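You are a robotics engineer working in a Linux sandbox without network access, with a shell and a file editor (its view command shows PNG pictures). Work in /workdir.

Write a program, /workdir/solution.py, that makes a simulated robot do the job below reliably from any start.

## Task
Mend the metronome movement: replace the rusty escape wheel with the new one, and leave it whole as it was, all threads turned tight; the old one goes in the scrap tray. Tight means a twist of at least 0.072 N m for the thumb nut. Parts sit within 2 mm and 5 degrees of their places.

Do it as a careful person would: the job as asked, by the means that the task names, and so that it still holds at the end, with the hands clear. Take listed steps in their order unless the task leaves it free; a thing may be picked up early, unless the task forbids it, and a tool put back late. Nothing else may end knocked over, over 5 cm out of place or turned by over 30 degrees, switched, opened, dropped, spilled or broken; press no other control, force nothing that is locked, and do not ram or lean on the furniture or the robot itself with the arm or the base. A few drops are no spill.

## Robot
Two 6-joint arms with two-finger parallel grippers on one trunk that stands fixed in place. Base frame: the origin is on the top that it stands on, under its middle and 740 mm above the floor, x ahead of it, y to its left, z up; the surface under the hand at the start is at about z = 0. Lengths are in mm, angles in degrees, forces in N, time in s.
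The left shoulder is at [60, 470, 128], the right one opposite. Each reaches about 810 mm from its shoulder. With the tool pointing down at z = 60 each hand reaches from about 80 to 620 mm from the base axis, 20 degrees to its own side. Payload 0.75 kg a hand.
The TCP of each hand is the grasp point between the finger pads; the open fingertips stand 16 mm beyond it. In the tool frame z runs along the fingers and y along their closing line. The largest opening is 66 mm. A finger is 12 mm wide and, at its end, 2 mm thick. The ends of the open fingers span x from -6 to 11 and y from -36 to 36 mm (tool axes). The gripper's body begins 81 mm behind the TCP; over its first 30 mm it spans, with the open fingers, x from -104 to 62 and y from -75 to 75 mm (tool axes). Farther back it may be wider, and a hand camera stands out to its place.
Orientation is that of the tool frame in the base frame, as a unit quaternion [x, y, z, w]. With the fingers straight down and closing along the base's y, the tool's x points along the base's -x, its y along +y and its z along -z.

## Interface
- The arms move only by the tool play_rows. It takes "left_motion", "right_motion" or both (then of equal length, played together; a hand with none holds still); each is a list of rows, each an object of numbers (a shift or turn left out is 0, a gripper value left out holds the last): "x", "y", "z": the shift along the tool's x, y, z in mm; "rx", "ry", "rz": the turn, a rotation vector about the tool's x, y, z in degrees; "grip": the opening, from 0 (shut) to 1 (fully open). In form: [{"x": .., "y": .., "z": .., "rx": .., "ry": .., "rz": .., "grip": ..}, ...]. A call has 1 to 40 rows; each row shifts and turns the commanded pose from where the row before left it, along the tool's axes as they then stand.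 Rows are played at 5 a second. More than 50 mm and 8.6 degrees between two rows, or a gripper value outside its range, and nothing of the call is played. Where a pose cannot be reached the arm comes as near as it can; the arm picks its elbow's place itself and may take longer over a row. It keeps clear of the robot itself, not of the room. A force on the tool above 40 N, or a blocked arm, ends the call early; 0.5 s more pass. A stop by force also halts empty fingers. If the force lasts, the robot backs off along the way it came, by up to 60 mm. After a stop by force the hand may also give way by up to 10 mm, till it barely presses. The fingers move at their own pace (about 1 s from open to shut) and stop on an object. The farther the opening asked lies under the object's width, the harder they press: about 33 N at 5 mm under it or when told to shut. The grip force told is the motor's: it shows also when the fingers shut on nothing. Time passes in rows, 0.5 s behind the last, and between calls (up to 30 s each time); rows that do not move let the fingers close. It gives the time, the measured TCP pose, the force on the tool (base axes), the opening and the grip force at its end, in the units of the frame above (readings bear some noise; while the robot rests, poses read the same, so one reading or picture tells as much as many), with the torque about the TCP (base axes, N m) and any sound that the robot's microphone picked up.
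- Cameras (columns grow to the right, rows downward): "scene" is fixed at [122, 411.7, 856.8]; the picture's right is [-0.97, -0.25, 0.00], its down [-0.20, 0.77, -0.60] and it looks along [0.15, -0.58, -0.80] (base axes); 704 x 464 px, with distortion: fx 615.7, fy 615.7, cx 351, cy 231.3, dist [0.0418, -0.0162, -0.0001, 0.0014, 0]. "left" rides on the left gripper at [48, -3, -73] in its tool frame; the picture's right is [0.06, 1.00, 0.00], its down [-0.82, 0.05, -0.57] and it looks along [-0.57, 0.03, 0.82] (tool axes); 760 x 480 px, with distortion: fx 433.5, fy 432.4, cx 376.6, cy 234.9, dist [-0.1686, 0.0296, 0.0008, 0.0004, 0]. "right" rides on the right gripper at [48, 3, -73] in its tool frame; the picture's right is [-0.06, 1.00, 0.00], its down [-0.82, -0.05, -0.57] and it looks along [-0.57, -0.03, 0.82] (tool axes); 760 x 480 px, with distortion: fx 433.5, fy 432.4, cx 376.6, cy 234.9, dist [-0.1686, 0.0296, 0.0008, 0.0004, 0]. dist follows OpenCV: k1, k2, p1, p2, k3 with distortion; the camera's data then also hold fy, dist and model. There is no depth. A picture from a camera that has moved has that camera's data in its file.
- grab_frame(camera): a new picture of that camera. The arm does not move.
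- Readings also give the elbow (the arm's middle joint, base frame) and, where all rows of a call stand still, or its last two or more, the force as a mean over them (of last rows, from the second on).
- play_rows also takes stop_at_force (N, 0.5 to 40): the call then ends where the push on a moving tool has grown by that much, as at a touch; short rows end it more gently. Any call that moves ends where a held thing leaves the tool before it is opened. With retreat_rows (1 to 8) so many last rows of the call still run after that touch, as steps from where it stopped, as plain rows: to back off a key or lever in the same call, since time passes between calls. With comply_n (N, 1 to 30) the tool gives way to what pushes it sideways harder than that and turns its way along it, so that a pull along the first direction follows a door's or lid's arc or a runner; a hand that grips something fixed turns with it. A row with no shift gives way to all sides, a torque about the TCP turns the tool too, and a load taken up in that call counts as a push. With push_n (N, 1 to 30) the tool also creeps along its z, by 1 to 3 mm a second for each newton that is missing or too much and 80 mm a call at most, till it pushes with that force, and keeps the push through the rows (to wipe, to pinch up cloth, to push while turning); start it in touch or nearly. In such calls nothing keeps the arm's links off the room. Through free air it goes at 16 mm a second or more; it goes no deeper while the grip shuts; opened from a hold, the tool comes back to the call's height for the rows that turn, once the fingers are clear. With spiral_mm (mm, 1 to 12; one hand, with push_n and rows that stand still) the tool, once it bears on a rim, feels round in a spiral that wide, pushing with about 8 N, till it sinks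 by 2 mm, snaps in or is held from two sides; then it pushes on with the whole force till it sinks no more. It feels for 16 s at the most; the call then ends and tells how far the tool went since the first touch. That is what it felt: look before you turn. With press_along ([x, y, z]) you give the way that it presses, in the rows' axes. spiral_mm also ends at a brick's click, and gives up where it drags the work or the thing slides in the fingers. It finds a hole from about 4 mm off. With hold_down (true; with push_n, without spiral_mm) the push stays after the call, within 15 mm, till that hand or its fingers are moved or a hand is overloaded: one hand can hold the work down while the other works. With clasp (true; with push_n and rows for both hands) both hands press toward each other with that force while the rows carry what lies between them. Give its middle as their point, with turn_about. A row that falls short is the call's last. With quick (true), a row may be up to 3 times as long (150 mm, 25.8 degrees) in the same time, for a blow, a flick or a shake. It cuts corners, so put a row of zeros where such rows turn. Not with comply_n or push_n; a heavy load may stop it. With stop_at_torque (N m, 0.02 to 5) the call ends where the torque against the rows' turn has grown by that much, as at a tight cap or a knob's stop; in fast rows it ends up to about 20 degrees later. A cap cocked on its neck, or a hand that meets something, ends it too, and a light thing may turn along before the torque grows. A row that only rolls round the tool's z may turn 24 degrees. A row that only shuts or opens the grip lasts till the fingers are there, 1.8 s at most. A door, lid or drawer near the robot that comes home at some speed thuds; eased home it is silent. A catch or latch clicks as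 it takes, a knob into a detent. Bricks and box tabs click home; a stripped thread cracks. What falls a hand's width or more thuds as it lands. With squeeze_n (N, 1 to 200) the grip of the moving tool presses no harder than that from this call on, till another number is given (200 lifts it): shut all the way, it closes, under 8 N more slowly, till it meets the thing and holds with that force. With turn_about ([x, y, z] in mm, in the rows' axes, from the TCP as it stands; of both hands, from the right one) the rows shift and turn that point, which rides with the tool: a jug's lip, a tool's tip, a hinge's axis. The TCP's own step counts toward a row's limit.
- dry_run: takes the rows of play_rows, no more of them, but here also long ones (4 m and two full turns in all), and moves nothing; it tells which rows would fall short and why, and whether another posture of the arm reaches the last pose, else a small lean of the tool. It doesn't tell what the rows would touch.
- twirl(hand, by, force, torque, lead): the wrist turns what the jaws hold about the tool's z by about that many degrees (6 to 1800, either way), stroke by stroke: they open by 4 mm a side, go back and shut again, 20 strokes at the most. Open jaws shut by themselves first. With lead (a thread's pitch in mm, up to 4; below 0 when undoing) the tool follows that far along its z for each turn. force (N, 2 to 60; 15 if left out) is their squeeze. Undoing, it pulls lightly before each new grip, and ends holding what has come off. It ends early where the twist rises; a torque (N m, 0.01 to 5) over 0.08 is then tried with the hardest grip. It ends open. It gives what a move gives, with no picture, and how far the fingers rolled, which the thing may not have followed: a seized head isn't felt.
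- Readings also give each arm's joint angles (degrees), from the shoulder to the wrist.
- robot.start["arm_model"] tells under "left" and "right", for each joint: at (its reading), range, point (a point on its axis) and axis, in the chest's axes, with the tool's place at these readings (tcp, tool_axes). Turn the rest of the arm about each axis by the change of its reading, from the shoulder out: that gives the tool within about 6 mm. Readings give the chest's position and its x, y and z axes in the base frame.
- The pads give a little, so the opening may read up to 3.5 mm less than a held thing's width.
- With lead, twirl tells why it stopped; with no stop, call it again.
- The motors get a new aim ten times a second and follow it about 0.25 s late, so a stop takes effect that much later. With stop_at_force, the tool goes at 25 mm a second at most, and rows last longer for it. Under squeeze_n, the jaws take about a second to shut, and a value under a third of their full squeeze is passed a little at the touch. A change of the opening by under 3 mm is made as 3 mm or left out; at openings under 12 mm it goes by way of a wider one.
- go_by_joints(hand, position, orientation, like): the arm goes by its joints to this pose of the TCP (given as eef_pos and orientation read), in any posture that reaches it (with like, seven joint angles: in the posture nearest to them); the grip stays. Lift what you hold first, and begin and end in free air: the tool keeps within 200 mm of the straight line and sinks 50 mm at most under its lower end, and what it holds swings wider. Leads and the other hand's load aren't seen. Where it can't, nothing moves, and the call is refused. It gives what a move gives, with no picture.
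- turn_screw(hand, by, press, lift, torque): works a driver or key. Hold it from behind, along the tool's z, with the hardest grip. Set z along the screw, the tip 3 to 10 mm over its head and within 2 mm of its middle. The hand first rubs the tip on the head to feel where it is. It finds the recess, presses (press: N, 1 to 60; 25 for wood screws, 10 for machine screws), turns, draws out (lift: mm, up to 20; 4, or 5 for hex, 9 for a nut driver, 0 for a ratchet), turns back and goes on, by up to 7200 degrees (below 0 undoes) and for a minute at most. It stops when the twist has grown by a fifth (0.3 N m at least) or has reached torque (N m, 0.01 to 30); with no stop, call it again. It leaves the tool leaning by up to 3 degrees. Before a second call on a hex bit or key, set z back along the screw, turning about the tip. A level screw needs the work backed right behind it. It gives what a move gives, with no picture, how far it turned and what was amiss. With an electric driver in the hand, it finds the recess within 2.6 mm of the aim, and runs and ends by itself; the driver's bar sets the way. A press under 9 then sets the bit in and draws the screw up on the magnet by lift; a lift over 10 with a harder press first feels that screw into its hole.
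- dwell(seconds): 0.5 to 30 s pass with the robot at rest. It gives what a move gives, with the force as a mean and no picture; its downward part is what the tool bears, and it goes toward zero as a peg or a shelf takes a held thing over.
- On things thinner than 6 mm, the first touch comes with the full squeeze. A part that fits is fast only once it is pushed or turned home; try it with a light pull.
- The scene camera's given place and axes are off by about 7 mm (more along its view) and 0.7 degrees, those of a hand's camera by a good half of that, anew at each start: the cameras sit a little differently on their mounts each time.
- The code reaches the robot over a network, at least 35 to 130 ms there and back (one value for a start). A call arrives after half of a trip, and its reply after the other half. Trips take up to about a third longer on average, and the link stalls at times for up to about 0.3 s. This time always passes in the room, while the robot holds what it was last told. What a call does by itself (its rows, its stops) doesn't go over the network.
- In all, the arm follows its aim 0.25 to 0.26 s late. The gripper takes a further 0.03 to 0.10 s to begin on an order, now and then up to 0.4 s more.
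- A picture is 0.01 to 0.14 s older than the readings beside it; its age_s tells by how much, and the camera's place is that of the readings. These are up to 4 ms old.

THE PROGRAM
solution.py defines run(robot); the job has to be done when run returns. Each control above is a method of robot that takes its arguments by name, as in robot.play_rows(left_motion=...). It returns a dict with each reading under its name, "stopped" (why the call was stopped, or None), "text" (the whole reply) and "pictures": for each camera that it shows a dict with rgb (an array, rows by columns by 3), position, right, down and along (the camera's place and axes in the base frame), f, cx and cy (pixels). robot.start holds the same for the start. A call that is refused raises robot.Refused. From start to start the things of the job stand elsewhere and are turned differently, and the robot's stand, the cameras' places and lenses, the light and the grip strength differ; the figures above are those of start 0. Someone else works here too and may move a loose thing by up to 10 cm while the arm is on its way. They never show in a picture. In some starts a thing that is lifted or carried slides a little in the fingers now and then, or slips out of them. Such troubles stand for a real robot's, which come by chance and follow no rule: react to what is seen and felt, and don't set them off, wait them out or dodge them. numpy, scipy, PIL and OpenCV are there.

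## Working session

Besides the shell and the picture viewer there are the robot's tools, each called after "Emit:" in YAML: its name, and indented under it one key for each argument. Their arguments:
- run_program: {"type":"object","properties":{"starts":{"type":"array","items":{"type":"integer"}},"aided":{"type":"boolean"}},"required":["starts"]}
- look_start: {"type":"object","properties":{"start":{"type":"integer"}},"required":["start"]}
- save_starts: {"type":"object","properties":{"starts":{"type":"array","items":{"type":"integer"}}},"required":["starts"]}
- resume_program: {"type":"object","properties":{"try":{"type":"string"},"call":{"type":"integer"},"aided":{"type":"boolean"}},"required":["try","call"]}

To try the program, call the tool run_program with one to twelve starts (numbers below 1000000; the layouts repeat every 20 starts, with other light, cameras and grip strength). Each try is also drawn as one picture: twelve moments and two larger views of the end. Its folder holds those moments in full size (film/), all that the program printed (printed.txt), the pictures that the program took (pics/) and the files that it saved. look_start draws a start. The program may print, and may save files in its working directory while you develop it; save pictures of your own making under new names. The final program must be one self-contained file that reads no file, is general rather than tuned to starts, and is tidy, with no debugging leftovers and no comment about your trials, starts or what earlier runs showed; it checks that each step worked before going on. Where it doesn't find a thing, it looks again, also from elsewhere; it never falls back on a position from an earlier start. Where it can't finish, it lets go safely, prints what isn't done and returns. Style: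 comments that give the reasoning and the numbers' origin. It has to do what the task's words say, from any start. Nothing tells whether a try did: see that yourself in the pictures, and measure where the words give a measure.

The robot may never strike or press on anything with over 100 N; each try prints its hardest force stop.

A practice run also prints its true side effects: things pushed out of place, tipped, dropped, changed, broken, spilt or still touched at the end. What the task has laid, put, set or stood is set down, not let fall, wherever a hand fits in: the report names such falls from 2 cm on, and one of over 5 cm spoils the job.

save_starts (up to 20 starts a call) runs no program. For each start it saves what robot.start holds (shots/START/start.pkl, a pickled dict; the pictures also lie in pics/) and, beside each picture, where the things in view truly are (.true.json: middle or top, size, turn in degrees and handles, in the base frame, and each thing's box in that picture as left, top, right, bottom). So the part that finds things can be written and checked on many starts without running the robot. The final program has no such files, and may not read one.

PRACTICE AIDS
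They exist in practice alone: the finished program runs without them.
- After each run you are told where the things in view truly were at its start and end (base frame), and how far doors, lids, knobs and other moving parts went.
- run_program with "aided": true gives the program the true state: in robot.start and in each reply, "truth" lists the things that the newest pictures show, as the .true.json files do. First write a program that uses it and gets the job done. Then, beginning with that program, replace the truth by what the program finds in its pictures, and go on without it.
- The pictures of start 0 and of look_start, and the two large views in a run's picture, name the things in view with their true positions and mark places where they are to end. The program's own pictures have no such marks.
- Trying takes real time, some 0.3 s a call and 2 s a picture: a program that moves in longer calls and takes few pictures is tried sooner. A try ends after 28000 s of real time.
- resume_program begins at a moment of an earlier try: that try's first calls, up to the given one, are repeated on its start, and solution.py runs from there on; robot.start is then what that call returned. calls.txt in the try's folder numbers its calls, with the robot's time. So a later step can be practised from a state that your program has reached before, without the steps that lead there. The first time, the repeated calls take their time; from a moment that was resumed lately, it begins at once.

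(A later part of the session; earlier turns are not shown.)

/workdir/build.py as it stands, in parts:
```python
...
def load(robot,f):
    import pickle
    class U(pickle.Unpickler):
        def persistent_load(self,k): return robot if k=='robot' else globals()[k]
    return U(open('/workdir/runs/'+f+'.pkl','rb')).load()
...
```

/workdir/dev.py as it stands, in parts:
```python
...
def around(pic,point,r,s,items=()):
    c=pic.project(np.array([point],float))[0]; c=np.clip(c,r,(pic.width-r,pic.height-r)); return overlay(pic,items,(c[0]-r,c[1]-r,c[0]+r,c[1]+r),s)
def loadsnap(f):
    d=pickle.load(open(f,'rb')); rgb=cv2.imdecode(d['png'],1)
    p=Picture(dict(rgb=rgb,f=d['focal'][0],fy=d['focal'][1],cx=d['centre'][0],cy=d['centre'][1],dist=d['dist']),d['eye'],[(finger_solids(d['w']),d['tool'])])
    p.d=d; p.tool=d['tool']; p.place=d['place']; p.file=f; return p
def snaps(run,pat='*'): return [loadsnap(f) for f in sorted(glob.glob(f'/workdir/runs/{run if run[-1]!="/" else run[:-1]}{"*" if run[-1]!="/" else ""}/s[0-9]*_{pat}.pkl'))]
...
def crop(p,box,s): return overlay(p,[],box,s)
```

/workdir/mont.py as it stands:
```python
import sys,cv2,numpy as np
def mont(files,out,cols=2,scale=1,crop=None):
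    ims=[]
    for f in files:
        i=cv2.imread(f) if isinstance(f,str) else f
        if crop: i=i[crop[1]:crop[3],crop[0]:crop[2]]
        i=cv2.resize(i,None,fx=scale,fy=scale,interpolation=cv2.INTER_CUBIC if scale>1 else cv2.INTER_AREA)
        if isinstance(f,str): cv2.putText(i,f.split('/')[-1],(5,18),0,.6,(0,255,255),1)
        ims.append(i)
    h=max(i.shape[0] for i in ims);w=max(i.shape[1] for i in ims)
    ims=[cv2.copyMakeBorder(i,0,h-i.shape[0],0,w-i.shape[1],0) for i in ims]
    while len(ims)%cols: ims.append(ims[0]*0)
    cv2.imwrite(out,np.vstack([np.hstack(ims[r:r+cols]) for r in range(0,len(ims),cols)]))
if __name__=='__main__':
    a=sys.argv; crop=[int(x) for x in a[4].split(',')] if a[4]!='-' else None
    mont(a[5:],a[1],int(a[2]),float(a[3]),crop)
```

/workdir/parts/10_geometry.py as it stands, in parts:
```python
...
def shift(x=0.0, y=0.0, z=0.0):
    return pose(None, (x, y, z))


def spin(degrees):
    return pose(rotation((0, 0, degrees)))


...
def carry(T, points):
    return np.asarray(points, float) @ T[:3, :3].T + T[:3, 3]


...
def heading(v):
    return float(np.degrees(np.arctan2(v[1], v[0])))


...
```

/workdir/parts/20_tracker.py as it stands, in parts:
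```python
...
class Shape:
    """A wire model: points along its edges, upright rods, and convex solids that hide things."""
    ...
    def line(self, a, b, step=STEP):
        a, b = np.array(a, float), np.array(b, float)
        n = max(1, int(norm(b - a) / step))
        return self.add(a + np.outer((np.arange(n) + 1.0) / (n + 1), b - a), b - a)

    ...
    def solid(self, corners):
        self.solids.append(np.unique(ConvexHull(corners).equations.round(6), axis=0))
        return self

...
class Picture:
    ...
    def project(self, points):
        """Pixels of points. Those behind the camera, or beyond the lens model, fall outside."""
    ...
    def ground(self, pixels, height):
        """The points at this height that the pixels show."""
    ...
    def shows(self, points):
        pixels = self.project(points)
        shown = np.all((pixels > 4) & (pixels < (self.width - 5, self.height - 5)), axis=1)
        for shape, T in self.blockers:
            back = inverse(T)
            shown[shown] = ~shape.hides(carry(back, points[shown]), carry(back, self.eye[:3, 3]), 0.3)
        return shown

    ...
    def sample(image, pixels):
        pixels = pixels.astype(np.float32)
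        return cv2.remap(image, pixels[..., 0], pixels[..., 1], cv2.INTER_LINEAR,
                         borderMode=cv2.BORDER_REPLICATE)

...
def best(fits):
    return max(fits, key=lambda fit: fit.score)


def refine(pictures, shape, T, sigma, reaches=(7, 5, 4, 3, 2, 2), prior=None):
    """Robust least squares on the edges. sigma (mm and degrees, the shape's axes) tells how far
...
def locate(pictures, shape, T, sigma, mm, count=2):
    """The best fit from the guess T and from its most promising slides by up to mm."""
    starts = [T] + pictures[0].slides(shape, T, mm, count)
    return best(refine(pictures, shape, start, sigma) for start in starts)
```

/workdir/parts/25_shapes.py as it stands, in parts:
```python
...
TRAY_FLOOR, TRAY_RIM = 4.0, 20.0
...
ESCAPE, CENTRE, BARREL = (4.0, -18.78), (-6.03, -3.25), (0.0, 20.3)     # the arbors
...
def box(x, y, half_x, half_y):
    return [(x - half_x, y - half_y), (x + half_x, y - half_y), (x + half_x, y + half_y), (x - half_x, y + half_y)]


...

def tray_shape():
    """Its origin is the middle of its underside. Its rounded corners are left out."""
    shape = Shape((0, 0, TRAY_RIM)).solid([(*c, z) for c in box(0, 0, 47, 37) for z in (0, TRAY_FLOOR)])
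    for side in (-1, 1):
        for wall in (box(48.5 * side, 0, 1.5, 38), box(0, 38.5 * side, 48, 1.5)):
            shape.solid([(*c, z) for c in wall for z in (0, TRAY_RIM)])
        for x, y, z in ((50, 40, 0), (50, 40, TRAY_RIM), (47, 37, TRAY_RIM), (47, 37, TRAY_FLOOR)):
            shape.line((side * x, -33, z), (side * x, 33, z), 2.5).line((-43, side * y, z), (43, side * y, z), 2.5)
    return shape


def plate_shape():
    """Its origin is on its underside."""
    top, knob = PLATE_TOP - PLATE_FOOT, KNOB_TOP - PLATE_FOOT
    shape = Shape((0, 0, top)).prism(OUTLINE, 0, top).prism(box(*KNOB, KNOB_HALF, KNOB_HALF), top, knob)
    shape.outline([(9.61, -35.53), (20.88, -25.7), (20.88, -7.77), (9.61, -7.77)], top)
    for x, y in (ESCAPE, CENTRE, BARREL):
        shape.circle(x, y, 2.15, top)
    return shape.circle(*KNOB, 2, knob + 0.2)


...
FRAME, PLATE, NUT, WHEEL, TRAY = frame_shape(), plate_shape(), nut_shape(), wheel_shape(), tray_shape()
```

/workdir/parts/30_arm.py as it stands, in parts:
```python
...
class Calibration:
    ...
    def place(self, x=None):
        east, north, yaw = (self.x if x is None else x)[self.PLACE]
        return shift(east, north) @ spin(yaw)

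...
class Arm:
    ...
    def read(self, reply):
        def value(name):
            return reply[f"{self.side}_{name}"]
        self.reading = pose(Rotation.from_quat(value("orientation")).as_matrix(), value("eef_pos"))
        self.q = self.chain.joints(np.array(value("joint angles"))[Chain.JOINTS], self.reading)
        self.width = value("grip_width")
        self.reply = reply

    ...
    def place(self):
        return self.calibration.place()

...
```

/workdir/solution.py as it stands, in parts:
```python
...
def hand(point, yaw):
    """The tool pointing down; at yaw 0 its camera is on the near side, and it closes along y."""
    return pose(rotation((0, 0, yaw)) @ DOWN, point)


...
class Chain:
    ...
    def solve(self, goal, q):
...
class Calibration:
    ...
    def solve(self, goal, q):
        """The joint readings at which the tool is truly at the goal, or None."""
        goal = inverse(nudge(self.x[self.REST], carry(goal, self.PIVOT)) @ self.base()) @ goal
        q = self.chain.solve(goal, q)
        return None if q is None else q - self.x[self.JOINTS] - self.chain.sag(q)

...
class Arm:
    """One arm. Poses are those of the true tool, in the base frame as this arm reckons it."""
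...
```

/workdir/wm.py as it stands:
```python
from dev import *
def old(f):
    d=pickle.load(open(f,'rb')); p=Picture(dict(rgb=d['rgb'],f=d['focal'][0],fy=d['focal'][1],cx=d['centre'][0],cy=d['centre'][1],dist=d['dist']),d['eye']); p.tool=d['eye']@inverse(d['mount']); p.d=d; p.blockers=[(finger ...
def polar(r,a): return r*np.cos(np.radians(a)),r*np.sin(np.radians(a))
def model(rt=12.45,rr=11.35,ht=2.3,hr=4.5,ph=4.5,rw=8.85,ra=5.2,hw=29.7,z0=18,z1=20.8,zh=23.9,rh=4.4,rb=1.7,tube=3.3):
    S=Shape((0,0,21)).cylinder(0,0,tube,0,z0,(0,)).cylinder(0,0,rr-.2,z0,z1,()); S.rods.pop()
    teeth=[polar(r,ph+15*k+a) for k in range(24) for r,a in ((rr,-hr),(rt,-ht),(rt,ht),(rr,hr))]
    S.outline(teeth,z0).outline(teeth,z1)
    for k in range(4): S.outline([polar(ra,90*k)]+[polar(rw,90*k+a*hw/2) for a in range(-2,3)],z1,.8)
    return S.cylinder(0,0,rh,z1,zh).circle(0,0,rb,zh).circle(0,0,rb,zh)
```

View /workdir/pics/a.png

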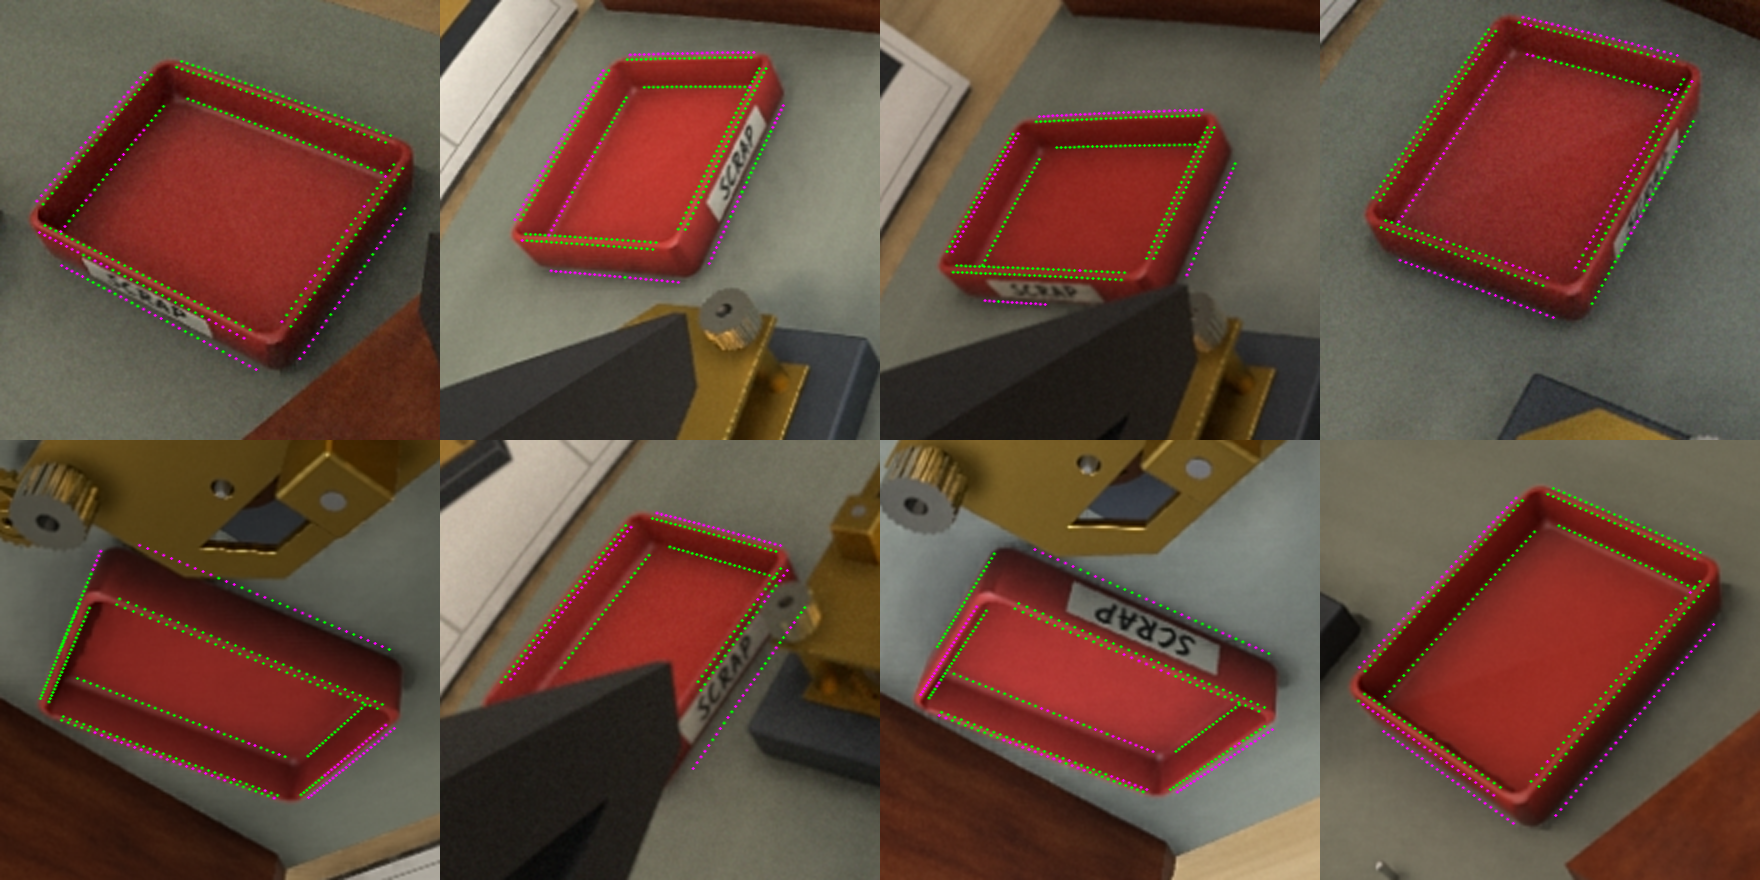

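```bash
cd /workdir; cat > v.py <<'E'
from wm import *
def model(a=49,az=1,b=49,bz=19.5,c=47,cz=19.5,d=46.5,dz=4.5):
    shape = Shape((0, 0, TRAY_RIM)).solid([(*c, z) for c in box(0, 0, 47, 37) for z in (0, 3)])
    for side in (-1, 1):
        for wall in (box(48 * side, 0, .5, 38), box(0, 38 * side, 48, .5)):
            shape.solid([(*c, z) for c in wall for z in (0, 19)])
        for x, z in ((a,az),(b,bz),(c,cz),(d,dz)):
            y=x-10; shape.line((side * x, -33, z), (side * x, 33, z), 2.5).line((-43, side * y, z), (43, side * y, z), 2.5)
    return shape
D=[]; C={k:[] for k in ('board','table','plate','tray','wheel','case','base')}
for s in (0,1,2,5,6,9,10,11,13,14,17,19):
    r='026_start%d/'%s; tr={t['name']:t for t in pickle.load(open('runs/'+r+'truth.pkl','rb')) if len(t['size'])==3}; y0=tr['movement frame']['centre'][1]
    t=tr['scrap tray']; o={k:[] for k in C}
    for p in snaps(r,'survey')+snaps(r,'m')[1:]:
        T=p.place@shift(t['centre'][0]-300,t['centre'][1]-y0,13)@spin(t['yaw']); f=locate([p],TRAY,T,[3,3,1,.5,.5,2],8,2)
        if f.shown>300: D.append((p,f.T))
        for k,pts in dict(board=[(0,90,13),(-70,40,13),(70,-30,13)],table=[(-140,0,0),(-150,-50,0),(-140,60,0)],plate=[(0,30,60),(-15,-10,60),(-10,10,60)],tray=[(t['centre'][0]-300,t['centre'][1]-y0,17)],base=[(0,53,30),(-35,0,30)],case=[(60,-240,70)]).items():
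            pts=carry(p.place,pts); pts=pts[p.shows(pts)]
            if len(pts): o[k]+=list(p.sample(cv2.blur(p.log,(5,5)),p.project(pts)[None])[0])
    print(s,end=' ')
    for k,v in o.items():
        if v: v=np.array(v); print(k,np.median(np.c_[v[:,1],v[:,0]-v[:,1],v[:,1]-v[:,2]],0),end=' ')
    print()
par=dict(a=49,az=1,b=49,bz=19.5,c=47,cz=19.5,d=46.5,dz=4.5)
def sc(par):
    S=model(**par); return np.mean([refine([p],S,T,[2,2,.5,.3,.3,2],(3,2,2)).share for p,T in D])
b=sc(par)
for it in range(4):
    for k in par:
        for d in (.4,-.4):
            q=dict(par); q[k]=round(q[k]+d,2); v=sc(q)
            if v>b: b,par=v,q; break
    print(b,par)
E
python v.py; ls runs/0{17,18,19,20}*/ | grep -iE "old|^runs"
```

```text
0 board [4.81 0.   0.14] table [5.07 0.14 0.31] plate [4.85 0.25 0.84] tray [4.16 0.94 0.14] case [4.09 0.55 0.32] base [4.47 0.07 0.43] 
1 board [ 4.89 -0.    0.13] table [5.26 0.14 0.29] plate [4.6  0.24 0.82] tray [4.21 0.98 0.13] case [4.03 0.64 0.48] base [ 4.3  -0.02 -0.  ] 
2 board [4.71 0.02 0.13] table [5.01 0.17 0.31] plate [4.36 0.27 0.82] tray [3.92 1.05 0.15] case [3.68 0.63 0.47] base [4.08 0.01 0.  ] 
5 board [ 4.72 -0.02  0.12] table [5.06 0.14 0.3 ] plate [4.43 0.23 0.8 ] tray [4.02 0.96 0.11] case [3.8  0.63 0.47] base [ 4.13 -0.03 -0.02] 
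6 board [ 4.74 -0.01  0.1 ] table [5.03 0.13 0.27] plate [4.51 0.23 0.8 ] tray [3.98 1.   0.1 ] case [3.79 0.53 0.38] base [ 4.14 -0.04 -0.04] 
9 board [ 4.83 -0.02  0.12] table [5.13 0.13 0.28] plate [4.54 0.23 0.81] tray [4.11 1.02 0.13] case [3.84 0.59 0.45] base [ 4.2  -0.03 -0.02] 
10 board [4.67 0.02 0.14] table [5.   0.17 0.32] plate [4.45 0.27 0.84] tray [4.09 1.02 0.18] case [3.78 0.63 0.49] base [4.16 0.01 0.02] 
11 board [4.7  0.02 0.14] table [5.02 0.18 0.33] plate [4.61 0.26 0.84] tray [4.07 1.04 0.16] case [3.83 0.65 0.5 ] base [4.15 0.02 0.03] 
13 board [ 4.94 -0.04  0.05] table [5.25 0.12 0.22] plate [4.73 0.22 0.73] tray [4.26 1.   0.07] case [4.09 0.59 0.4 ] base [ 4.48 -0.04 -0.08] 
14 board [4.66 0.01 0.11] table [5.   0.15 0.27] plate [4.44 0.25 0.79] tray [4.02 1.02 0.11] case [3.78 0.66 0.44] base [ 4.11 -0.01 -0.03] 
17 board [4.84 0.05 0.17] table [5.16 0.18 0.32] plate [4.74 0.29 0.85] tray [4.14 1.04 0.17] case [4.2  0.59 0.32] base [4.63 0.09 0.51] 
19 board [4.78 0.   0.09] table [5.09 0.15 0.26] plate [4.48 0.26 0.78] tray [4.13 1.03 0.1 ] case [3.81 0.61 0.42] base [ 4.17 -0.01 -0.03] 
0.7825026057032077 {'a': 48.6, 'az': 1.4, 'b': 49, 'bz': 19.1, 'c': 47, 'cz': 19.9, 'd': 46.9, 'dz': 4.9}
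0.8255051980979642 {'a': 48.2, 'az': 1.4, 'b': 48.6, 'bz': 18.7, 'c': 47, 'cz': 19.9, 'd': 46.9, 'dz': 5.3}
0.8275637989814143 {'a': 48.2, 'az': 1.4, 'b': 48.6, 'bz': 18.7, 'c': 47, 'cz': 19.9, 'd': 46.5, 'dz': 5.3}
0.8275637989814143 {'a': 48.2, 'az': 1.4, 'b': 48.6, 'bz': 18.7, 'c': 47, 'cz': 19.9, 'd': 46.5, 'dz': 5.3}
runs/017_start3/:
runs/018_start3/:
runs/019_start3/:
runs/020_start3/:
ck_oldout.pkl
s008_old.pkl
s009_oldup.pkl
```

```bash
cd /workdir; python - <<'E'
s=open('parts/25_shapes.py').read()
a=s.index('def tray_shape'); b=s.index('def plate_shape')
s=s[:a]+'''def tray_shape():
    """Its origin is the middle of its underside. Its rounded corners are left out."""
    shape = Shape((0, 0, TRAY_RIM)).solid([(*c, z) for c in box(0, 0, 47, 37) for z in (0, TRAY_FLOOR)])
    for side in (-1, 1):
        for wall in (box(48 * side, 0, 0.5, 38), box(0, 38 * side, 48, 0.5)):
            shape.solid([(*c, z) for c in wall for z in (0, TRAY_RIM - 1)])
        for x, y, z in ((48.2, 38.2, 1.4), (48.6, 38.6, 18.7), (47, 37, TRAY_RIM), (46.5, 36.5, 5.3)):
            shape.line((side * x, -33, z), (side * x, 33, z), 2.5).line((-43, side * y, z), (43, side * y, z), 2.5)
    return shape


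'''+s[b:]
open('parts/25_shapes.py','w').write(s)
E
ls runs/020_start3; cat > v.py <<'E'
from wm import *
ims=[]
for f in sorted(glob.glob('runs/020_start3/s0*.pkl')):
    p=old(f); ims.append(cv2.putText(crop(p,(180,0,580,300),1.2),f[-14:],(5,20),0,.7,(0,255,255),2))
    if 's006' in f or 's007' in f or 's008' in f:
        g=best(locate([p],WHEEL,shift(*ESCAPE,33)@spin(a),[1,1,.3,.5,.5,5],2,1) for a in np.arange(0,90,7.5)); print(f,g.share,g.T[:3,3],heading(g.T[:2,0]))
        ims.append(around(p,carry(g.T,(0,0,20)),60,3,[(WHEEL,g.T)]))
        a=np.arange(20)*.314; v=p.sample(p.log,p.project(carry(g.T,np.c_[10.3*np.cos(a),10.3*np.sin(a),20.8+0*a]))[None])[0]; print(np.percentile(np.c_[v[:,1],v[:,0]-v[:,1],v[:,1]-v[:,2]],[15,50,85],axis=0))
mont(ims,'pics/a.png',4)
E
python v.py
```

```text
calls.txt
ck_cal.pkl
ck_oldout.pkl
film
film.png
log.txt
pics
printed.txt
s001_m.pkl
s002_m.pkl
s003_m.pkl
s004_m.pkl
s005_m.pkl
s006_m.pkl
s007_m.pkl
s008_old.pkl
s009_oldup.pkl
s010_put.pkl
s011_put.pkl
s012_put.pkl
solution.py
runs/020_start3/s006_m.pkl 0.6652586315849923 [  4.09 -18.26  33.08] 45.231843479172674
[[3.41 0.34 0.33]
 [3.45 0.35 0.35]
 [3.57 0.36 0.38]]
runs/020_start3/s007_m.pkl 0.6718412360101543 [  3.74 -18.81  33.09] 45.39474617958806
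[[3.24 0.34 0.3 ]
 [3.31 0.35 0.32]
 [3.37 0.36 0.35]]
runs/020_start3/s008_old.pkl 0.6558842349190254 [  4.14 -18.77  33.05] 45.17478976328095
[[3.07 0.31 0.22]
 [3.16 0.35 0.27]
 [3.21 0.36 0.3 ]]
```

View /workdir/pics/a.png

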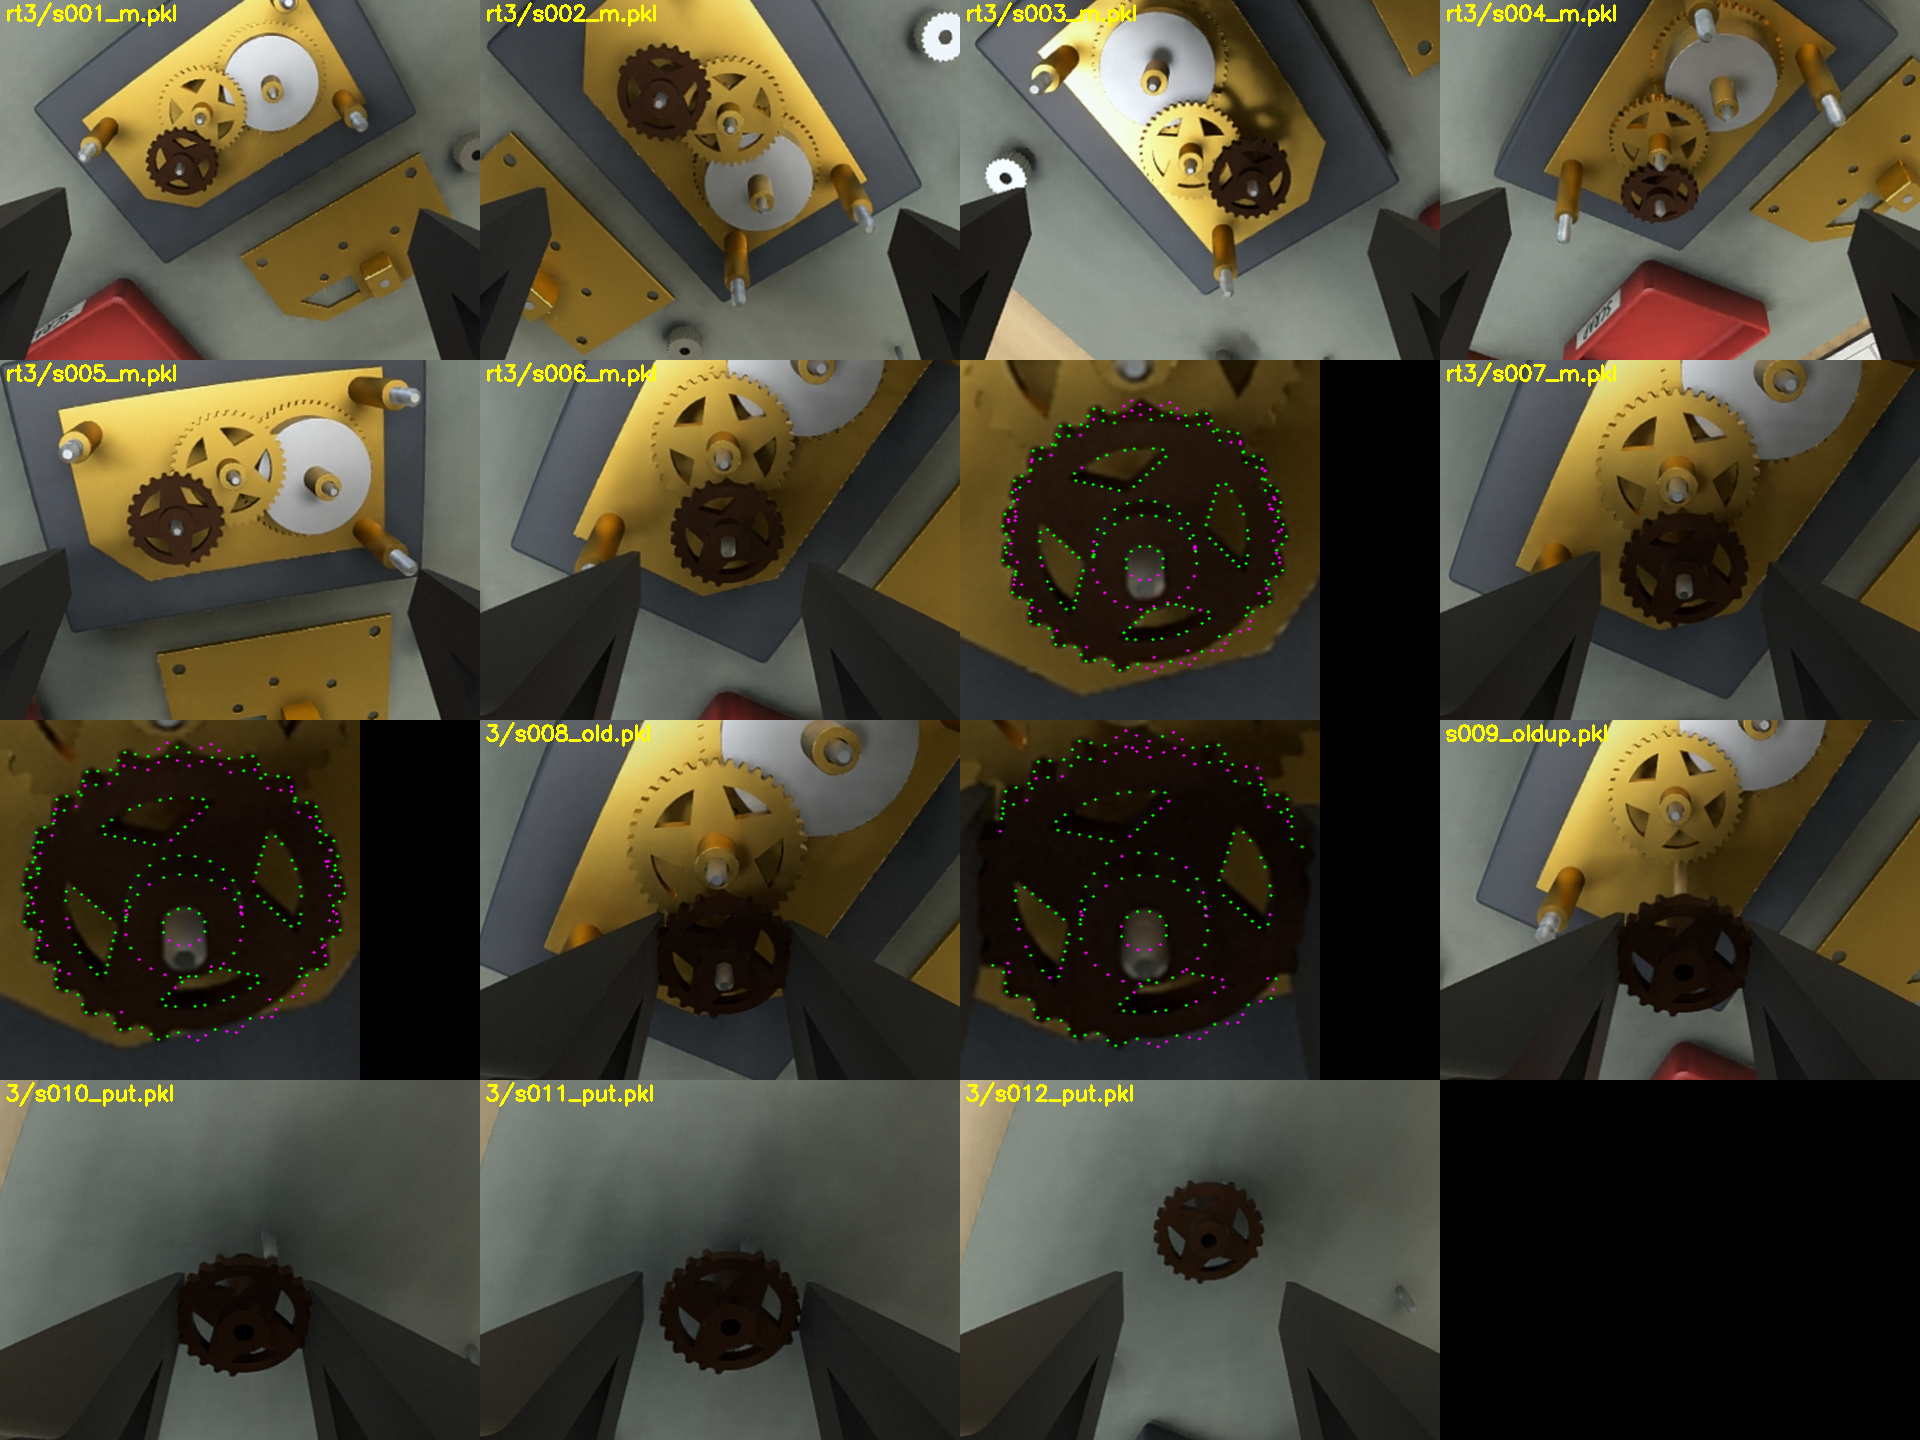

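```bash
cd /workdir; for r in 023 024 025; do echo "== $r"; sed -n '/^def run/,$p' runs/${r}_start3/solution.py; done; ./lg 025 200 | tail -40; cat > v.py <<'E'
from dev import *
class R: pass
r=R(); r.start=pickle.load(open('shots/3/start.pkl','rb')); arm=Arm(r,'left')
for z in (31,48,80,105,115,140,200):
    print(z,[(d,None if q is None else tuple(q[[1,2,4]].round().astype(int).tolist())) for d in (250,350,450,520,550,570,580,590,595) for q in [arm.solve(hand((60+d*.5,470-d*.866,z),-60),0)]])
E
python v.py
```

```text
== 023
def run(robot):
    s=load(robot,'022_start3/ck_plateon'); arm=s.arm; k=0; nut=s.nuts[k]
    s.pick(nut,0)
    c=carry(arm.place,(*STUDS[k],0)); yaw=arm.bearing(c)+163
    goal=s.thread(nut,STUD_TOP,yaw,3); arm.sink(goal(62)[2,3],1); s.state('rest'); s.save('rest')
    z=64
    for i in range(9):
        c=carry(arm.place,(*STUDS[k],z+18.5))
        if i: arm.play(sweep(arm,c,163),quick=True); s.state('back'); arm.send(arm.grips(0),squeeze_n=8)
        ok=arm.play(sweep(arm,c,-163,.7),free=False,quick=True,stop_at_torque=.05); s.state('turned')
        s.held=None; arm.send(arm.grips(22)); arm.calibration.jolt(.3,.5); pic=s.sight('stroke'); z=nutz(s,pic,k,z-.5); log('place',arm.calibration.x[15:18])
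        s.save('stroke%d'%i)
== 024
def run(robot):
    s=load(robot,'023_start3/ck_stroke5'); arm=s.arm; k=0; nut=s.nuts[k]
    print([t for t in robot.start['truth'] if 'nut' in t['name']])
    c=carry(arm.place,(*STUDS[k],79))
    G=nut.grasp(arm.place@nut.home,arm.bearing(c)+163); arm.play(sweep(arm,c,163),quick=True); arm.settle(G,1,1); s.state('at')
    arm.send(arm.grips(0),squeeze_n=25)
    arm.play(sweep(arm,c,-70,0),free=False,quick=True,stop_at_torque=.05); s.state('turned'); s.save('near')
    for i in range(40):
        r=3
        arm.send(arm.rolls(-r,1)+[{}]*3); o=arm.reply
        log('q7',arm.q[5],'lag',(arm.chain.solve(arm.command,arm.q)-arm.q)[5],'T',o['left_ft_torque'],'w',arm.width,[l for l in o['text'].split('\n') if not l.startswith(('left','right','chest','t:'))])
        if i%4==3: arm.calibration.jolt(1,2); s.sight(); log('place',arm.calibration.x[15:18])
== 025
def run(robot):
    s=load(robot,'023_start3/ck_stroke5'); arm=s.arm; k=0; nut=s.nuts[k]
    def yaw():
        t=robot.grab_frame(camera='left')['truth']; return [(x['yaw'],x['centre']) for x in t if 'nut' in x['name'] and x['centre'][2]>50],[x['yaw'] for x in t if 'frame' in x['name']]
    c=carry(arm.place,(*STUDS[k],79))
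    G=nut.grasp(arm.place@nut.home,arm.bearing(c)+163); arm.play(sweep(arm,c,163),quick=True); arm.settle(G,1,1); s.state('at')
    arm.send(arm.grips(0),squeeze_n=15)
    arm.play(sweep(arm,c,-70,0),free=False,quick=True); s.state('turned'); log(yaw())
    arm.send(arm.grips(22)); arm.play(sweep(arm,c,60),quick=True); arm.settle(nut.grasp(arm.place@nut.home,arm.bearing(c)+60),.8,1)
    arm.send(arm.grips(0),squeeze_n=200); s.state('grip'); s.save('near')
    for i in range(34):
        a=sweep(arm,c,arm.q[5]-5,0,2); arm.play(a+[a[-1]]*4,free=False); o=arm.reply
        log('q7',arm.q[5],'lag',(arm.chain.solve(arm.command,arm.q)-arm.q)[5],'T',o['left_ft_torque'],'w',arm.width,yaw(),[l for l in o['text'].split('\n') if not l.startswith(('left','right','chest','t:'))])
at tool [-19.14 -35.62  77.4 ] [0.05 0.1 ] yaw 95.986 w 21.4 gf 0.0 F [3.0, -5.9, 0.6] T [0.23, 0.05, 0.01] cmd-q [ 0.03 -0.19  0.1  -0.    0.    0.  ]
turned tool [-21.99 -40.61  77.39] [-0.57 -1.22] yaw -134.747 w 13.3 gf 14.6 F [1.3, -2.6, 1.2] T [-0.09, 0.02, 0.04] cmd-q [-0.08 -0.09  0.12 -0.03 -0.25 -0.19]
([(-158.0, [280.0, -19.0, 66.0])], [-90.0])
settle 3 [-0.   -0.07 -0.48  0.19  0.42 -0.11]
grip tool [-16.   -38.86  78.47] [ 0.4  -0.17] yaw -6.713 w 13.3 gf 31.0 F [1.5, -2.3, -0.3] T [0.13, -0.05, -0.01] cmd-q [ 0.05  0.25 -0.37 -0.01  0.35 -0.02]
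CHECKPOINT near t 959.9
q7 53.474 lag -0.134 T [-0.27, -0.25, 0.02] w 13.3 ([(-164.0, [280.0, -19.0, 66.0])], [-91.0]) []
q7 48.777 lag -0.181 T [-0.28, -0.17, -0.01] w 13.3 ([(-169.0, [280.0, -19.0, 66.0])], [-91.0]) []
q7 44.007 lag -0.107 T [-0.08, -0.19, -0.02] w 13.3 ([(-175.0, [280.0, -19.0, 66.0])], [-91.0]) []
q7 39.402 lag -0.273 T [0.25, 0.15, 0.04] w 13.3 ([(-180.0, [280.0, -19.0, 66.0])], [-91.0]) []
q7 34.783 lag -0.258 T [-0.08, -0.2, 0.01] w 13.3 ([(176.0, [280.0, -19.0, 66.0])], [-91.0]) []
q7 30.084 lag -0.179 T [-0.15, -0.21, 0.04] w 13.3 ([(171.0, [280.0, -19.0, 66.0])], [-91.0]) []
q7 25.394 lag -0.186 T [-0.05, -0.13, 0.04] w 13.3 ([(166.0, [280.0, -19.0, 66.0])], [-91.0]) []
q7 20.792 lag -0.276 T [0.42, 0.03, 0.1] w 13.3 ([(162.0, [280.0, -19.0, 66.0])], [-91.0]) []
q7 16.494 lag -0.579 T [-0.2, -0.21, 0.01] w 13.3 ([(157.0, [280.0, -19.0, 66.0])], [-91.0]) []
q7 12.174 lag -0.558 T [-0.19, -0.28, 0.08] w 13.3 ([(153.0, [280.0, -19.0, 66.0])], [-91.0]) []
q7 7.788 lag -0.491 T [-0.14, -0.06, 0.13] w 13.3 ([(149.0, [280.0, -19.0, 66.0])], [-91.0]) []
q7 3.605 lag -0.694 T [0.39, 0.14, 0.15] w 13.3 ([(145.0, [280.0, -19.0, 66.0])], [-91.0]) []
q7 -0.607 lag -0.665 T [-0.14, -0.16, 0.18] w 13.3 ([(142.0, [280.0, -19.0, 66.0])], [-91.0]) []
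q7 -4.536 lag -0.949 T [0.32, 0.0, 0.19] w 13.3 ([(139.0, [280.0, -19.0, 66.0])], [-91.0]) []
q7 -8.417 lag -0.996 T [-0.17, -0.28, 0.18] w 13.3 ([(137.0, [280.0, -19.0, 66.0])], [-91.0]) []
q7 -12.09 lag -1.204 T [-0.32, -0.07, 0.2] w 13.7 ([(136.0, [280.0, -19.0, 66.0])], [-91.0]) []
q7 -15.997 lag -0.97 T [-0.31, -0.11, 0.18] w 13.7 ([(135.0, [280.0, -19.0, 66.0])], [-91.0]) []
q7 -19.706 lag -1.168 T [-0.08, 0.09, 0.15] w 13.7 ([(134.0, [280.0, -19.0, 66.0])], [-91.0]) []
q7 -23.705 lag -0.878 T [0.2, -0.07, 0.16] w 13.7 ([(134.0, [280.0, -19.0, 66.0])], [-91.0]) []
q7 -27.911 lag -0.672 T [-0.31, -0.04, 0.12] w 13.7 ([(133.0, [280.0, -19.0, 66.0])], [-91.0]) []
q7 -32.296 lag -0.492 T [-0.15, 0.07, 0.1] w 13.7 ([(133.0, [280.0, -19.0, 66.0])], [-91.0]) []
q7 -36.985 lag -0.188 T [-0.28, 0.03, 0.02] w 13.7 ([(133.0, [280.0, -19.0, 66.0])], [-91.0]) []
q7 -41.604 lag -0.258 T [-0.25, 0.03, -0.01] w 13.3 ([(133.0, [280.0, -19.0, 66.0])], [-91.0]) []
q7 -46.49 lag 0.008 T [-0.12, 0.11, 0.03] w 13.3 ([(133.0, [280.0, -19.0, 66.0])], [-91.0]) []
q7 -50.215 lag -1.152 T [0.03, 0.15, 0.18] w 12.9 ([(133.0, [280.0, -19.0, 66.0])], [-91.0]) []
q7 -53.693 lag -1.399 T [0.22, 0.24, 0.22] w 13.3 ([(132.0, [280.0, -19.0, 66.0])], [-91.0]) []
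q7 -57.48 lag -1.091 T [0.13, 0.17, 0.25] w 13.3 ([(131.0, [280.0, -19.0, 66.0])], [-91.0]) []
q7 -61.205 lag -1.152 T [-0.12, 0.09, 0.21] w 13.7 ([(130.0, [280.0, -19.0, 66.0])], [-91.0]) []
q7 -64.803 lag -1.279 T [-0.13, 0.15, 0.22] w 13.7 ([(129.0, [280.0, -19.0, 66.0])], [-91.0]) []
q7 -68.605 lag -1.076 T [0.08, 0.18, 0.17] w 13.7 ([(128.0, [280.0, -19.0, 66.0])], [-91.0]) []
q7 -72.593 lag -0.89 T [-0.29, 0.1, 0.09] w 14.0 ([(128.0, [280.0, -19.0, 66.0])], [-91.0]) []
q7 -76.909 lag -0.561 T [-0.15, 0.07, 0.16] w 13.7 ([(128.0, [280.0, -19.0, 66.0])], [-91.0]) []
q7 -81.188 lag -0.598 T [-0.26, 0.02, 0.07] w 13.7 ([(128.0, [280.0, -19.0, 66.0])], [-91.0]) []
q7 -85.713 lag -0.352 T [-0.06, 0.08, 0.07] w 13.7 ([(128.0, [280.0, -19.0, 66.0])], [-91.0]) []
31 [(250, (-6, 138, 48)), (350, (10, 117, 53)), (450, (26, 92, 62)), (520, (39, 69, 72)), (550, (46, 56, 78)), (570, (52, 45, 83)), (580, (55, 38, 86)), (590, (60, 28, 91)), (595, (64, 20, 95))]
48 [(250, (-8, 137, 52)), (350, (8, 116, 56)), (450, (25, 91, 65)), (520, (38, 68, 74)), (550, (45, 55, 80)), (570, (51, 43, 86)), (580, (55, 35, 89)), (590, (61, 24, 95)), (595, None)]
80 [(250, (-13, 133, 59)), (350, (5, 113, 62)), (450, (22, 88, 70)), (520, (36, 64, 79)), (550, (44, 50, 86)), (570, (51, 38, 92)), (580, (56, 28, 96)), (590, None), (595, None)]
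105 [(250, (-15, 131, 65)), (350, (3, 111, 66)), (450, (21, 85, 74)), (520, (35, 61, 84)), (550, (44, 46, 90)), (570, (52, 31, 97)), (580, None), (590, None), (595, None)]
115 [(250, (-16, 129, 67)), (350, (2, 109, 68)), (450, (20, 84, 76)), (520, (35, 60, 85)), (550, (44, 44, 92)), (570, (53, 27, 100)), (580, None), (590, None), (595, None)]
140 [(250, (-18, 126, 72)), (350, (1, 106, 73)), (450, (19, 81, 80)), (520, (35, 55, 90)), (550, (44, 38, 98)), (570, None), (580, None), (590, None), (595, None)]
200 [(250, (-20, 116, 84)), (350, (-2, 97, 84)), (450, (18, 71, 91)), (520, (37, 40, 103)), (550, None), (570, None), (580, None), (590, None), (595, None)]
```

```bash
cd /workdir; ./lg 022 170 | tail -52 | grep -vE "^sink"; cat > v.py <<'E'
from wm import *
ims=[]
for f in sorted(glob.glob('runs/022_start3/s03[1-9]*.pkl')):
    p=old(f); ims.append(cv2.putText(crop(p,None,.66),f[-14:],(5,20),0,.7,(0,255,255),2))
mont(ims,'pics/a.png',3)
E
python v.py
```

```text
hover tool [  5.46 -21.92  94.38] [-0.13 -0.04] yaw -65.747 w 21.8 gf 17.7 F [-1.4, -1.7, -1.6] T [0.04, 0.06, -0.01] cmd-q [ 0.01 -0.17  0.18 -0.   -0.13  0.  ]
    part [  3.93 -18.84  63.45] [-0.03  0.04]
sunk tool [  5.37 -21.64  86.9 ] [-0.5  -0.52] yaw -65.812 w 21.8 gf 18.3 F [-1.8, -1.3, -0.9] T [0.14, 0.03, 0.01] cmd-q [ 0.02 -0.28  0.01 -0.1   0.2  -0.04]
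    part [  3.65 -18.82  55.96] [0.34 0.53]
lower tool [  5.2  -20.77  78.9 ] [-0.31  0.01] yaw -65.376 w 21.4 gf 17.3 F [4.7, 11.0, 3.1] T [-0.23, 0.11, 0.03] cmd-q [-0.04 -0.34  0.21 -0.11  0.06  0.3 ]
    part [  3.55 -17.68  47.97] [ 0.15 -0.  ]
lower tool [  5.34 -20.88  74.1 ] [-0.21  0.22] yaw -65.595 w 21.4 gf 17.3 F [-1.1, -0.8, 1.2] T [-0.1, 0.17, -0.03] cmd-q [-0.02  0.    0.22 -0.12 -0.06  0.1 ]
    part [  3.77 -17.67  43.18] [ 0.05 -0.21]
lower tool [  5.51 -20.87  66.1 ] [-0.06  0.06] yaw -65.722 w 21.4 gf 17.5 F [0.5, 1.9, 2.2] T [-0.22, 0.07, 0.01] cmd-q [-0.08 -0.12  0.25  0.09 -0.03 -0.12]
    part [  4.02 -17.74  35.17] [-0.1  -0.06]
seated tool [  5.41 -21.02  63.82] [-0.23 -0.07] yaw -65.762 w 21.4 gf 17.6 F [1.8, 2.9, 3.3] T [0.0, -0.01, -0.01] cmd-q [ 0.03  0.21 -0.04 -0.1   0.07  0.01]
    part [  3.83 -17.96  32.89] [0.07 0.07]
held new 0.54 94 tight [-0.04 -0.13  0.03  0.02 -0.25 -0.  ] wide 0.588 [-0.44 -0.13  1.53  0.14 -5.27  0.  ]
sight 26 seated share 0.703 225 sg [1.  1.  1.  0.5 0.5 0.5] innov [ 0.12  0.04 -0.36  0.07  0.09 -0.07]
sight 27 newin share 0.66 359 sg [1.04 1.04 1.   0.5  0.5  1.01] innov [-0.03 -0.17  0.13 -0.01 -0.09 -0.03]
CHECKPOINT newin t 760.1
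sight 28 m share 0.757 779 sg [4.08 4.08 1.   0.5  0.5  4.02] innov [-0.22  0.08  0.18  0.09 -0.13  0.16]
spot plate 0.835 310 [ 0.92 -0.24  0.36 -0.16 -0.08 -0.04]
spot plate 0.854 296 [ 0.12 -0.07  0.08 -0.32 -0.02 -0.03]
settle 11 [ 0.9  -0.49  1.11 -0.09 -0.28 -0.09]
closed tool [105.93  16.04  33.4 ] [-0.28  0.09] yaw 0.568 w 13.3 gf 30.9 F [-1.4, 1.2, 1.1] T [-0.23, -0.06, -0.02] cmd-q [-0.04  0.02 -0.13 -0.   -0.    0.  ]
    part [90.71 10.63 13.44] [-0.09  0.48]
held plate 0.85 249 tight [ 0.17 -0.04 -0.03 -0.1   0.25  0.28] wide 0.859 [ 0.16  0.04 -0.05 -0.32  0.41  0.28]
held plate 0.828 250 tight [ 0.19 -0.04 -0.04 -0.1   0.27  0.32] wide 0.831 [ 0.19  0.02 -0.05 -0.27  0.41  0.32]
CHECKPOINT plateheld t 798.9
held plate 0.818 249 tight [ 0.2  -0.11 -0.02  0.07  0.27  0.34] wide 0.82 [ 0.21 -0.12 -0.03  0.11  0.37  0.37]
sight 33 over share 0.957 12 sg [1.  1.  1.  0.5 0.5 0.5] innov [ 0.01  0.04  0.03  0.01 -0.01 -0.01]
held plate 0.817 250 tight [ 0.21 -0.11 -0.03  0.07  0.27  0.35] wide 0.82 [ 0.22 -0.11 -0.04  0.1   0.38  0.38]
sight 34 over share 0.869 13 sg [1.  1.  1.  0.5 0.5 0.5] innov [ 0.21 -0.07  0.01  0.   -0.02 -0.03]
settle 10 [ 0.37 -0.33 -0.75 -0.08  0.16  0.11]
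hover tool [14.57  5.44 91.83] [0.15 0.39] yaw 0.107 w 13.3 gf 31.1 F [-3.9, 6.2, -3.6] T [-0.2, -0.2, -0.02] cmd-q [-0.02  0.17 -0.19 -0.    0.    0.  ]
    part [-0.35  0.15 71.71] [-0.24  0.11]
held plate 0.811 250 tight [ 0.21 -0.1  -0.04  0.09  0.28  0.35] wide 0.813 [ 0.22 -0.11 -0.05  0.12  0.39  0.38]
sight 35 hover share 0.904 10 sg [1.  1.  1.  0.5 0.5 0.5] innov [ 0.05  0.14  0.03  0.01 -0.   -0.02]
hover tool [14.55  5.38 91.8 ] [0.15 0.38] yaw 0.115 w 13.3 gf 31.1 F [-3.9, 6.2, -3.6] T [-0.2, -0.2, -0.02] cmd-q [-0.02  0.17 -0.19 -0.    0.    0.  ]
    part [-0.37  0.09 71.68] [-0.24  0.1 ]
sunk tool [14.37  5.6  84.56] [-0.28  1.03] yaw 0.041 w 13.3 gf 30.9 F [3.3, -6.6, -1.2] T [0.21, 0.0, -0.01] cmd-q [ 0.02 -0.22  0.06 -0.07  0.01  0.11]
    part [-0.71  0.56 64.49] [ 0.2  -0.55]
lower tool [15.01  5.53 79.67] [-0.12  0.64] yaw 0.318 w 13.3 gf 30.8 F [4.3, -6.5, -2.0] T [0.01, 0.07, 0.01] cmd-q [-0.01 -0.13 -0.05  0.08  0.04 -0.13]
    part [ 0.01  0.28 59.59] [ 0.04 -0.16]
seated tool [15.06  5.59 78.88] [-0.21  0.82] yaw 0.217 w 13.3 gf 31.1 F [4.5, -7.6, 3.5] T [-0.09, 0.32, -0.04] cmd-q [ 0.01  0.3   0.16  0.01 -0.17  0.11]
    part [ 0.03  0.43 58.8 ] [ 0.12 -0.34]
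sight 39 plateon share 0.844 377 sg [1.08 1.16 1.   0.5  0.5  1.06] innov [-0.26  0.15  0.39 -0.23  0.05 -0.05]
CHECKPOINT plateon t 832.9
```

View /workdir/pics/a.png

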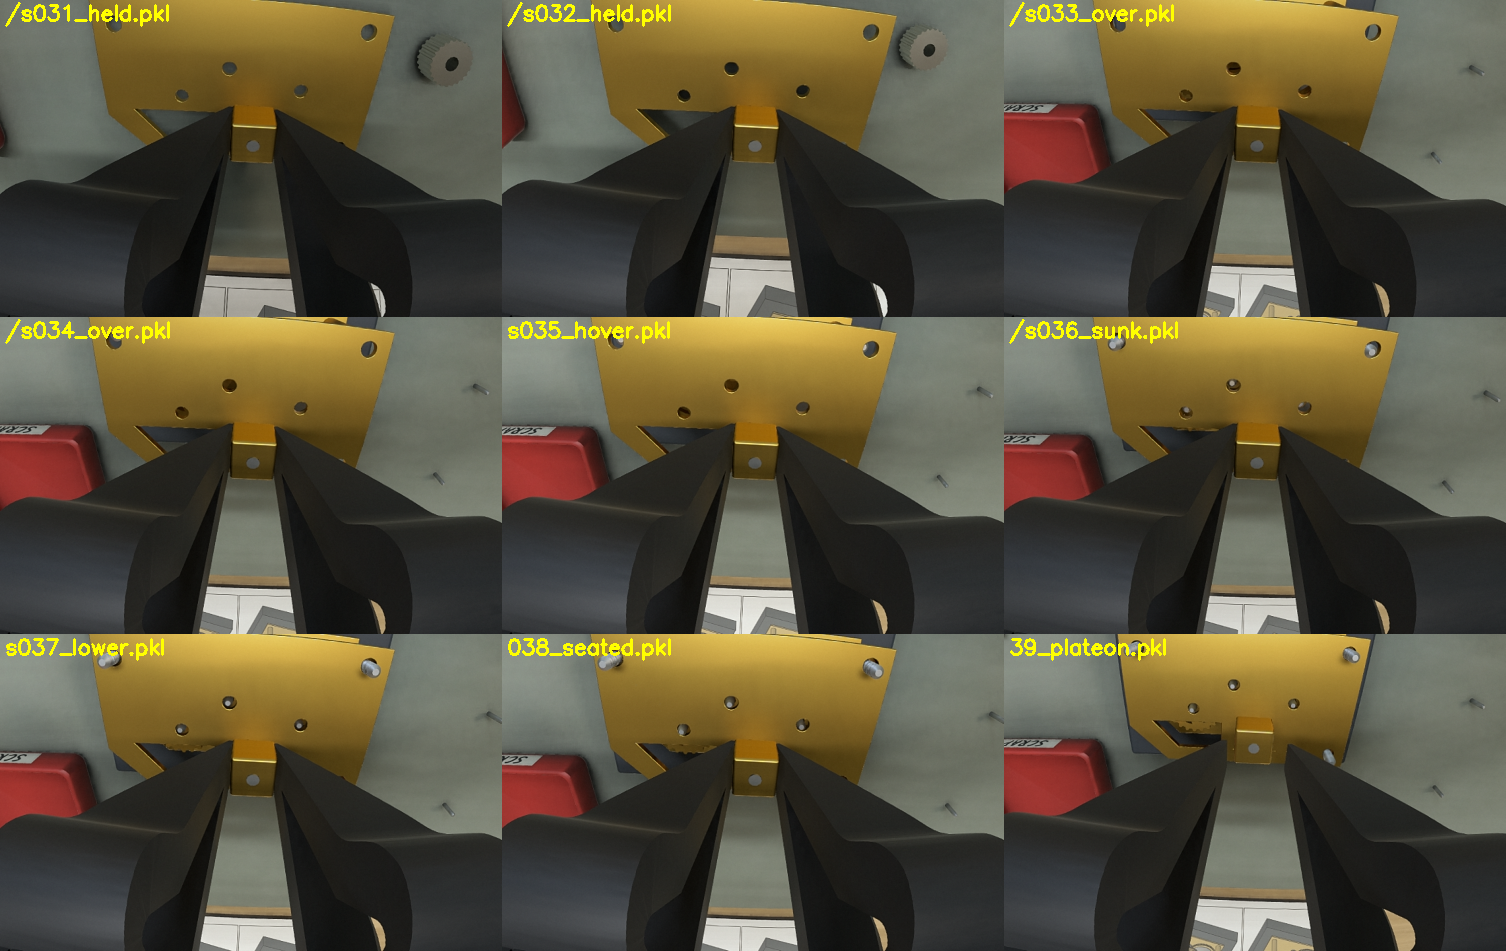

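```bash
cd /workdir; cat > v.py <<'E'
from wm import *
def solids(width):
    shape = Shape()
    for side in (-1, 1):
        shape.solid([(x, side * (width / 2 + y), z) for x, y, z in (
            (9.2, -0.4, 16.5), (-1.7, -0.4, 16.5), (9.2, 2.2, 16.5), (-1.7, 2.2, 16.5),
            (25, 3, -60), (25, 42, -60), (-30, 7, -60), (-30, 42, -60))])
    return shape
P=[loadsnap('runs/026_start%d/s008_survey.pkl'%s) for s in (0,6)]+[old('runs/022_start3/s0%s.pkl'%n) for n in ('19_spot','31_held')]
ims=[]
for p in P:
    p.blockers=[(solids(p.d['w']),p.tool)]
    u,v=np.meshgrid(np.arange(0,760,2),np.arange(0,480,2)); pts=p.ground(np.c_[u.ravel(),v.ravel()],-200)
    m=p.shows(pts).reshape(u.shape).astype(np.uint8); m=cv2.resize(m,(760,480),interpolation=0)
    im=cv2.convertScaleAbs(p.rgb[...,::-1],alpha=1.6); im[cv2.morphologyEx(m,cv2.MORPH_GRADIENT,np.ones((2,2)))>0]=(0,255,0); ims.append(im)
mont(ims,'pics/a.png',2)
E
python v.py
```

```text
(no output)
```

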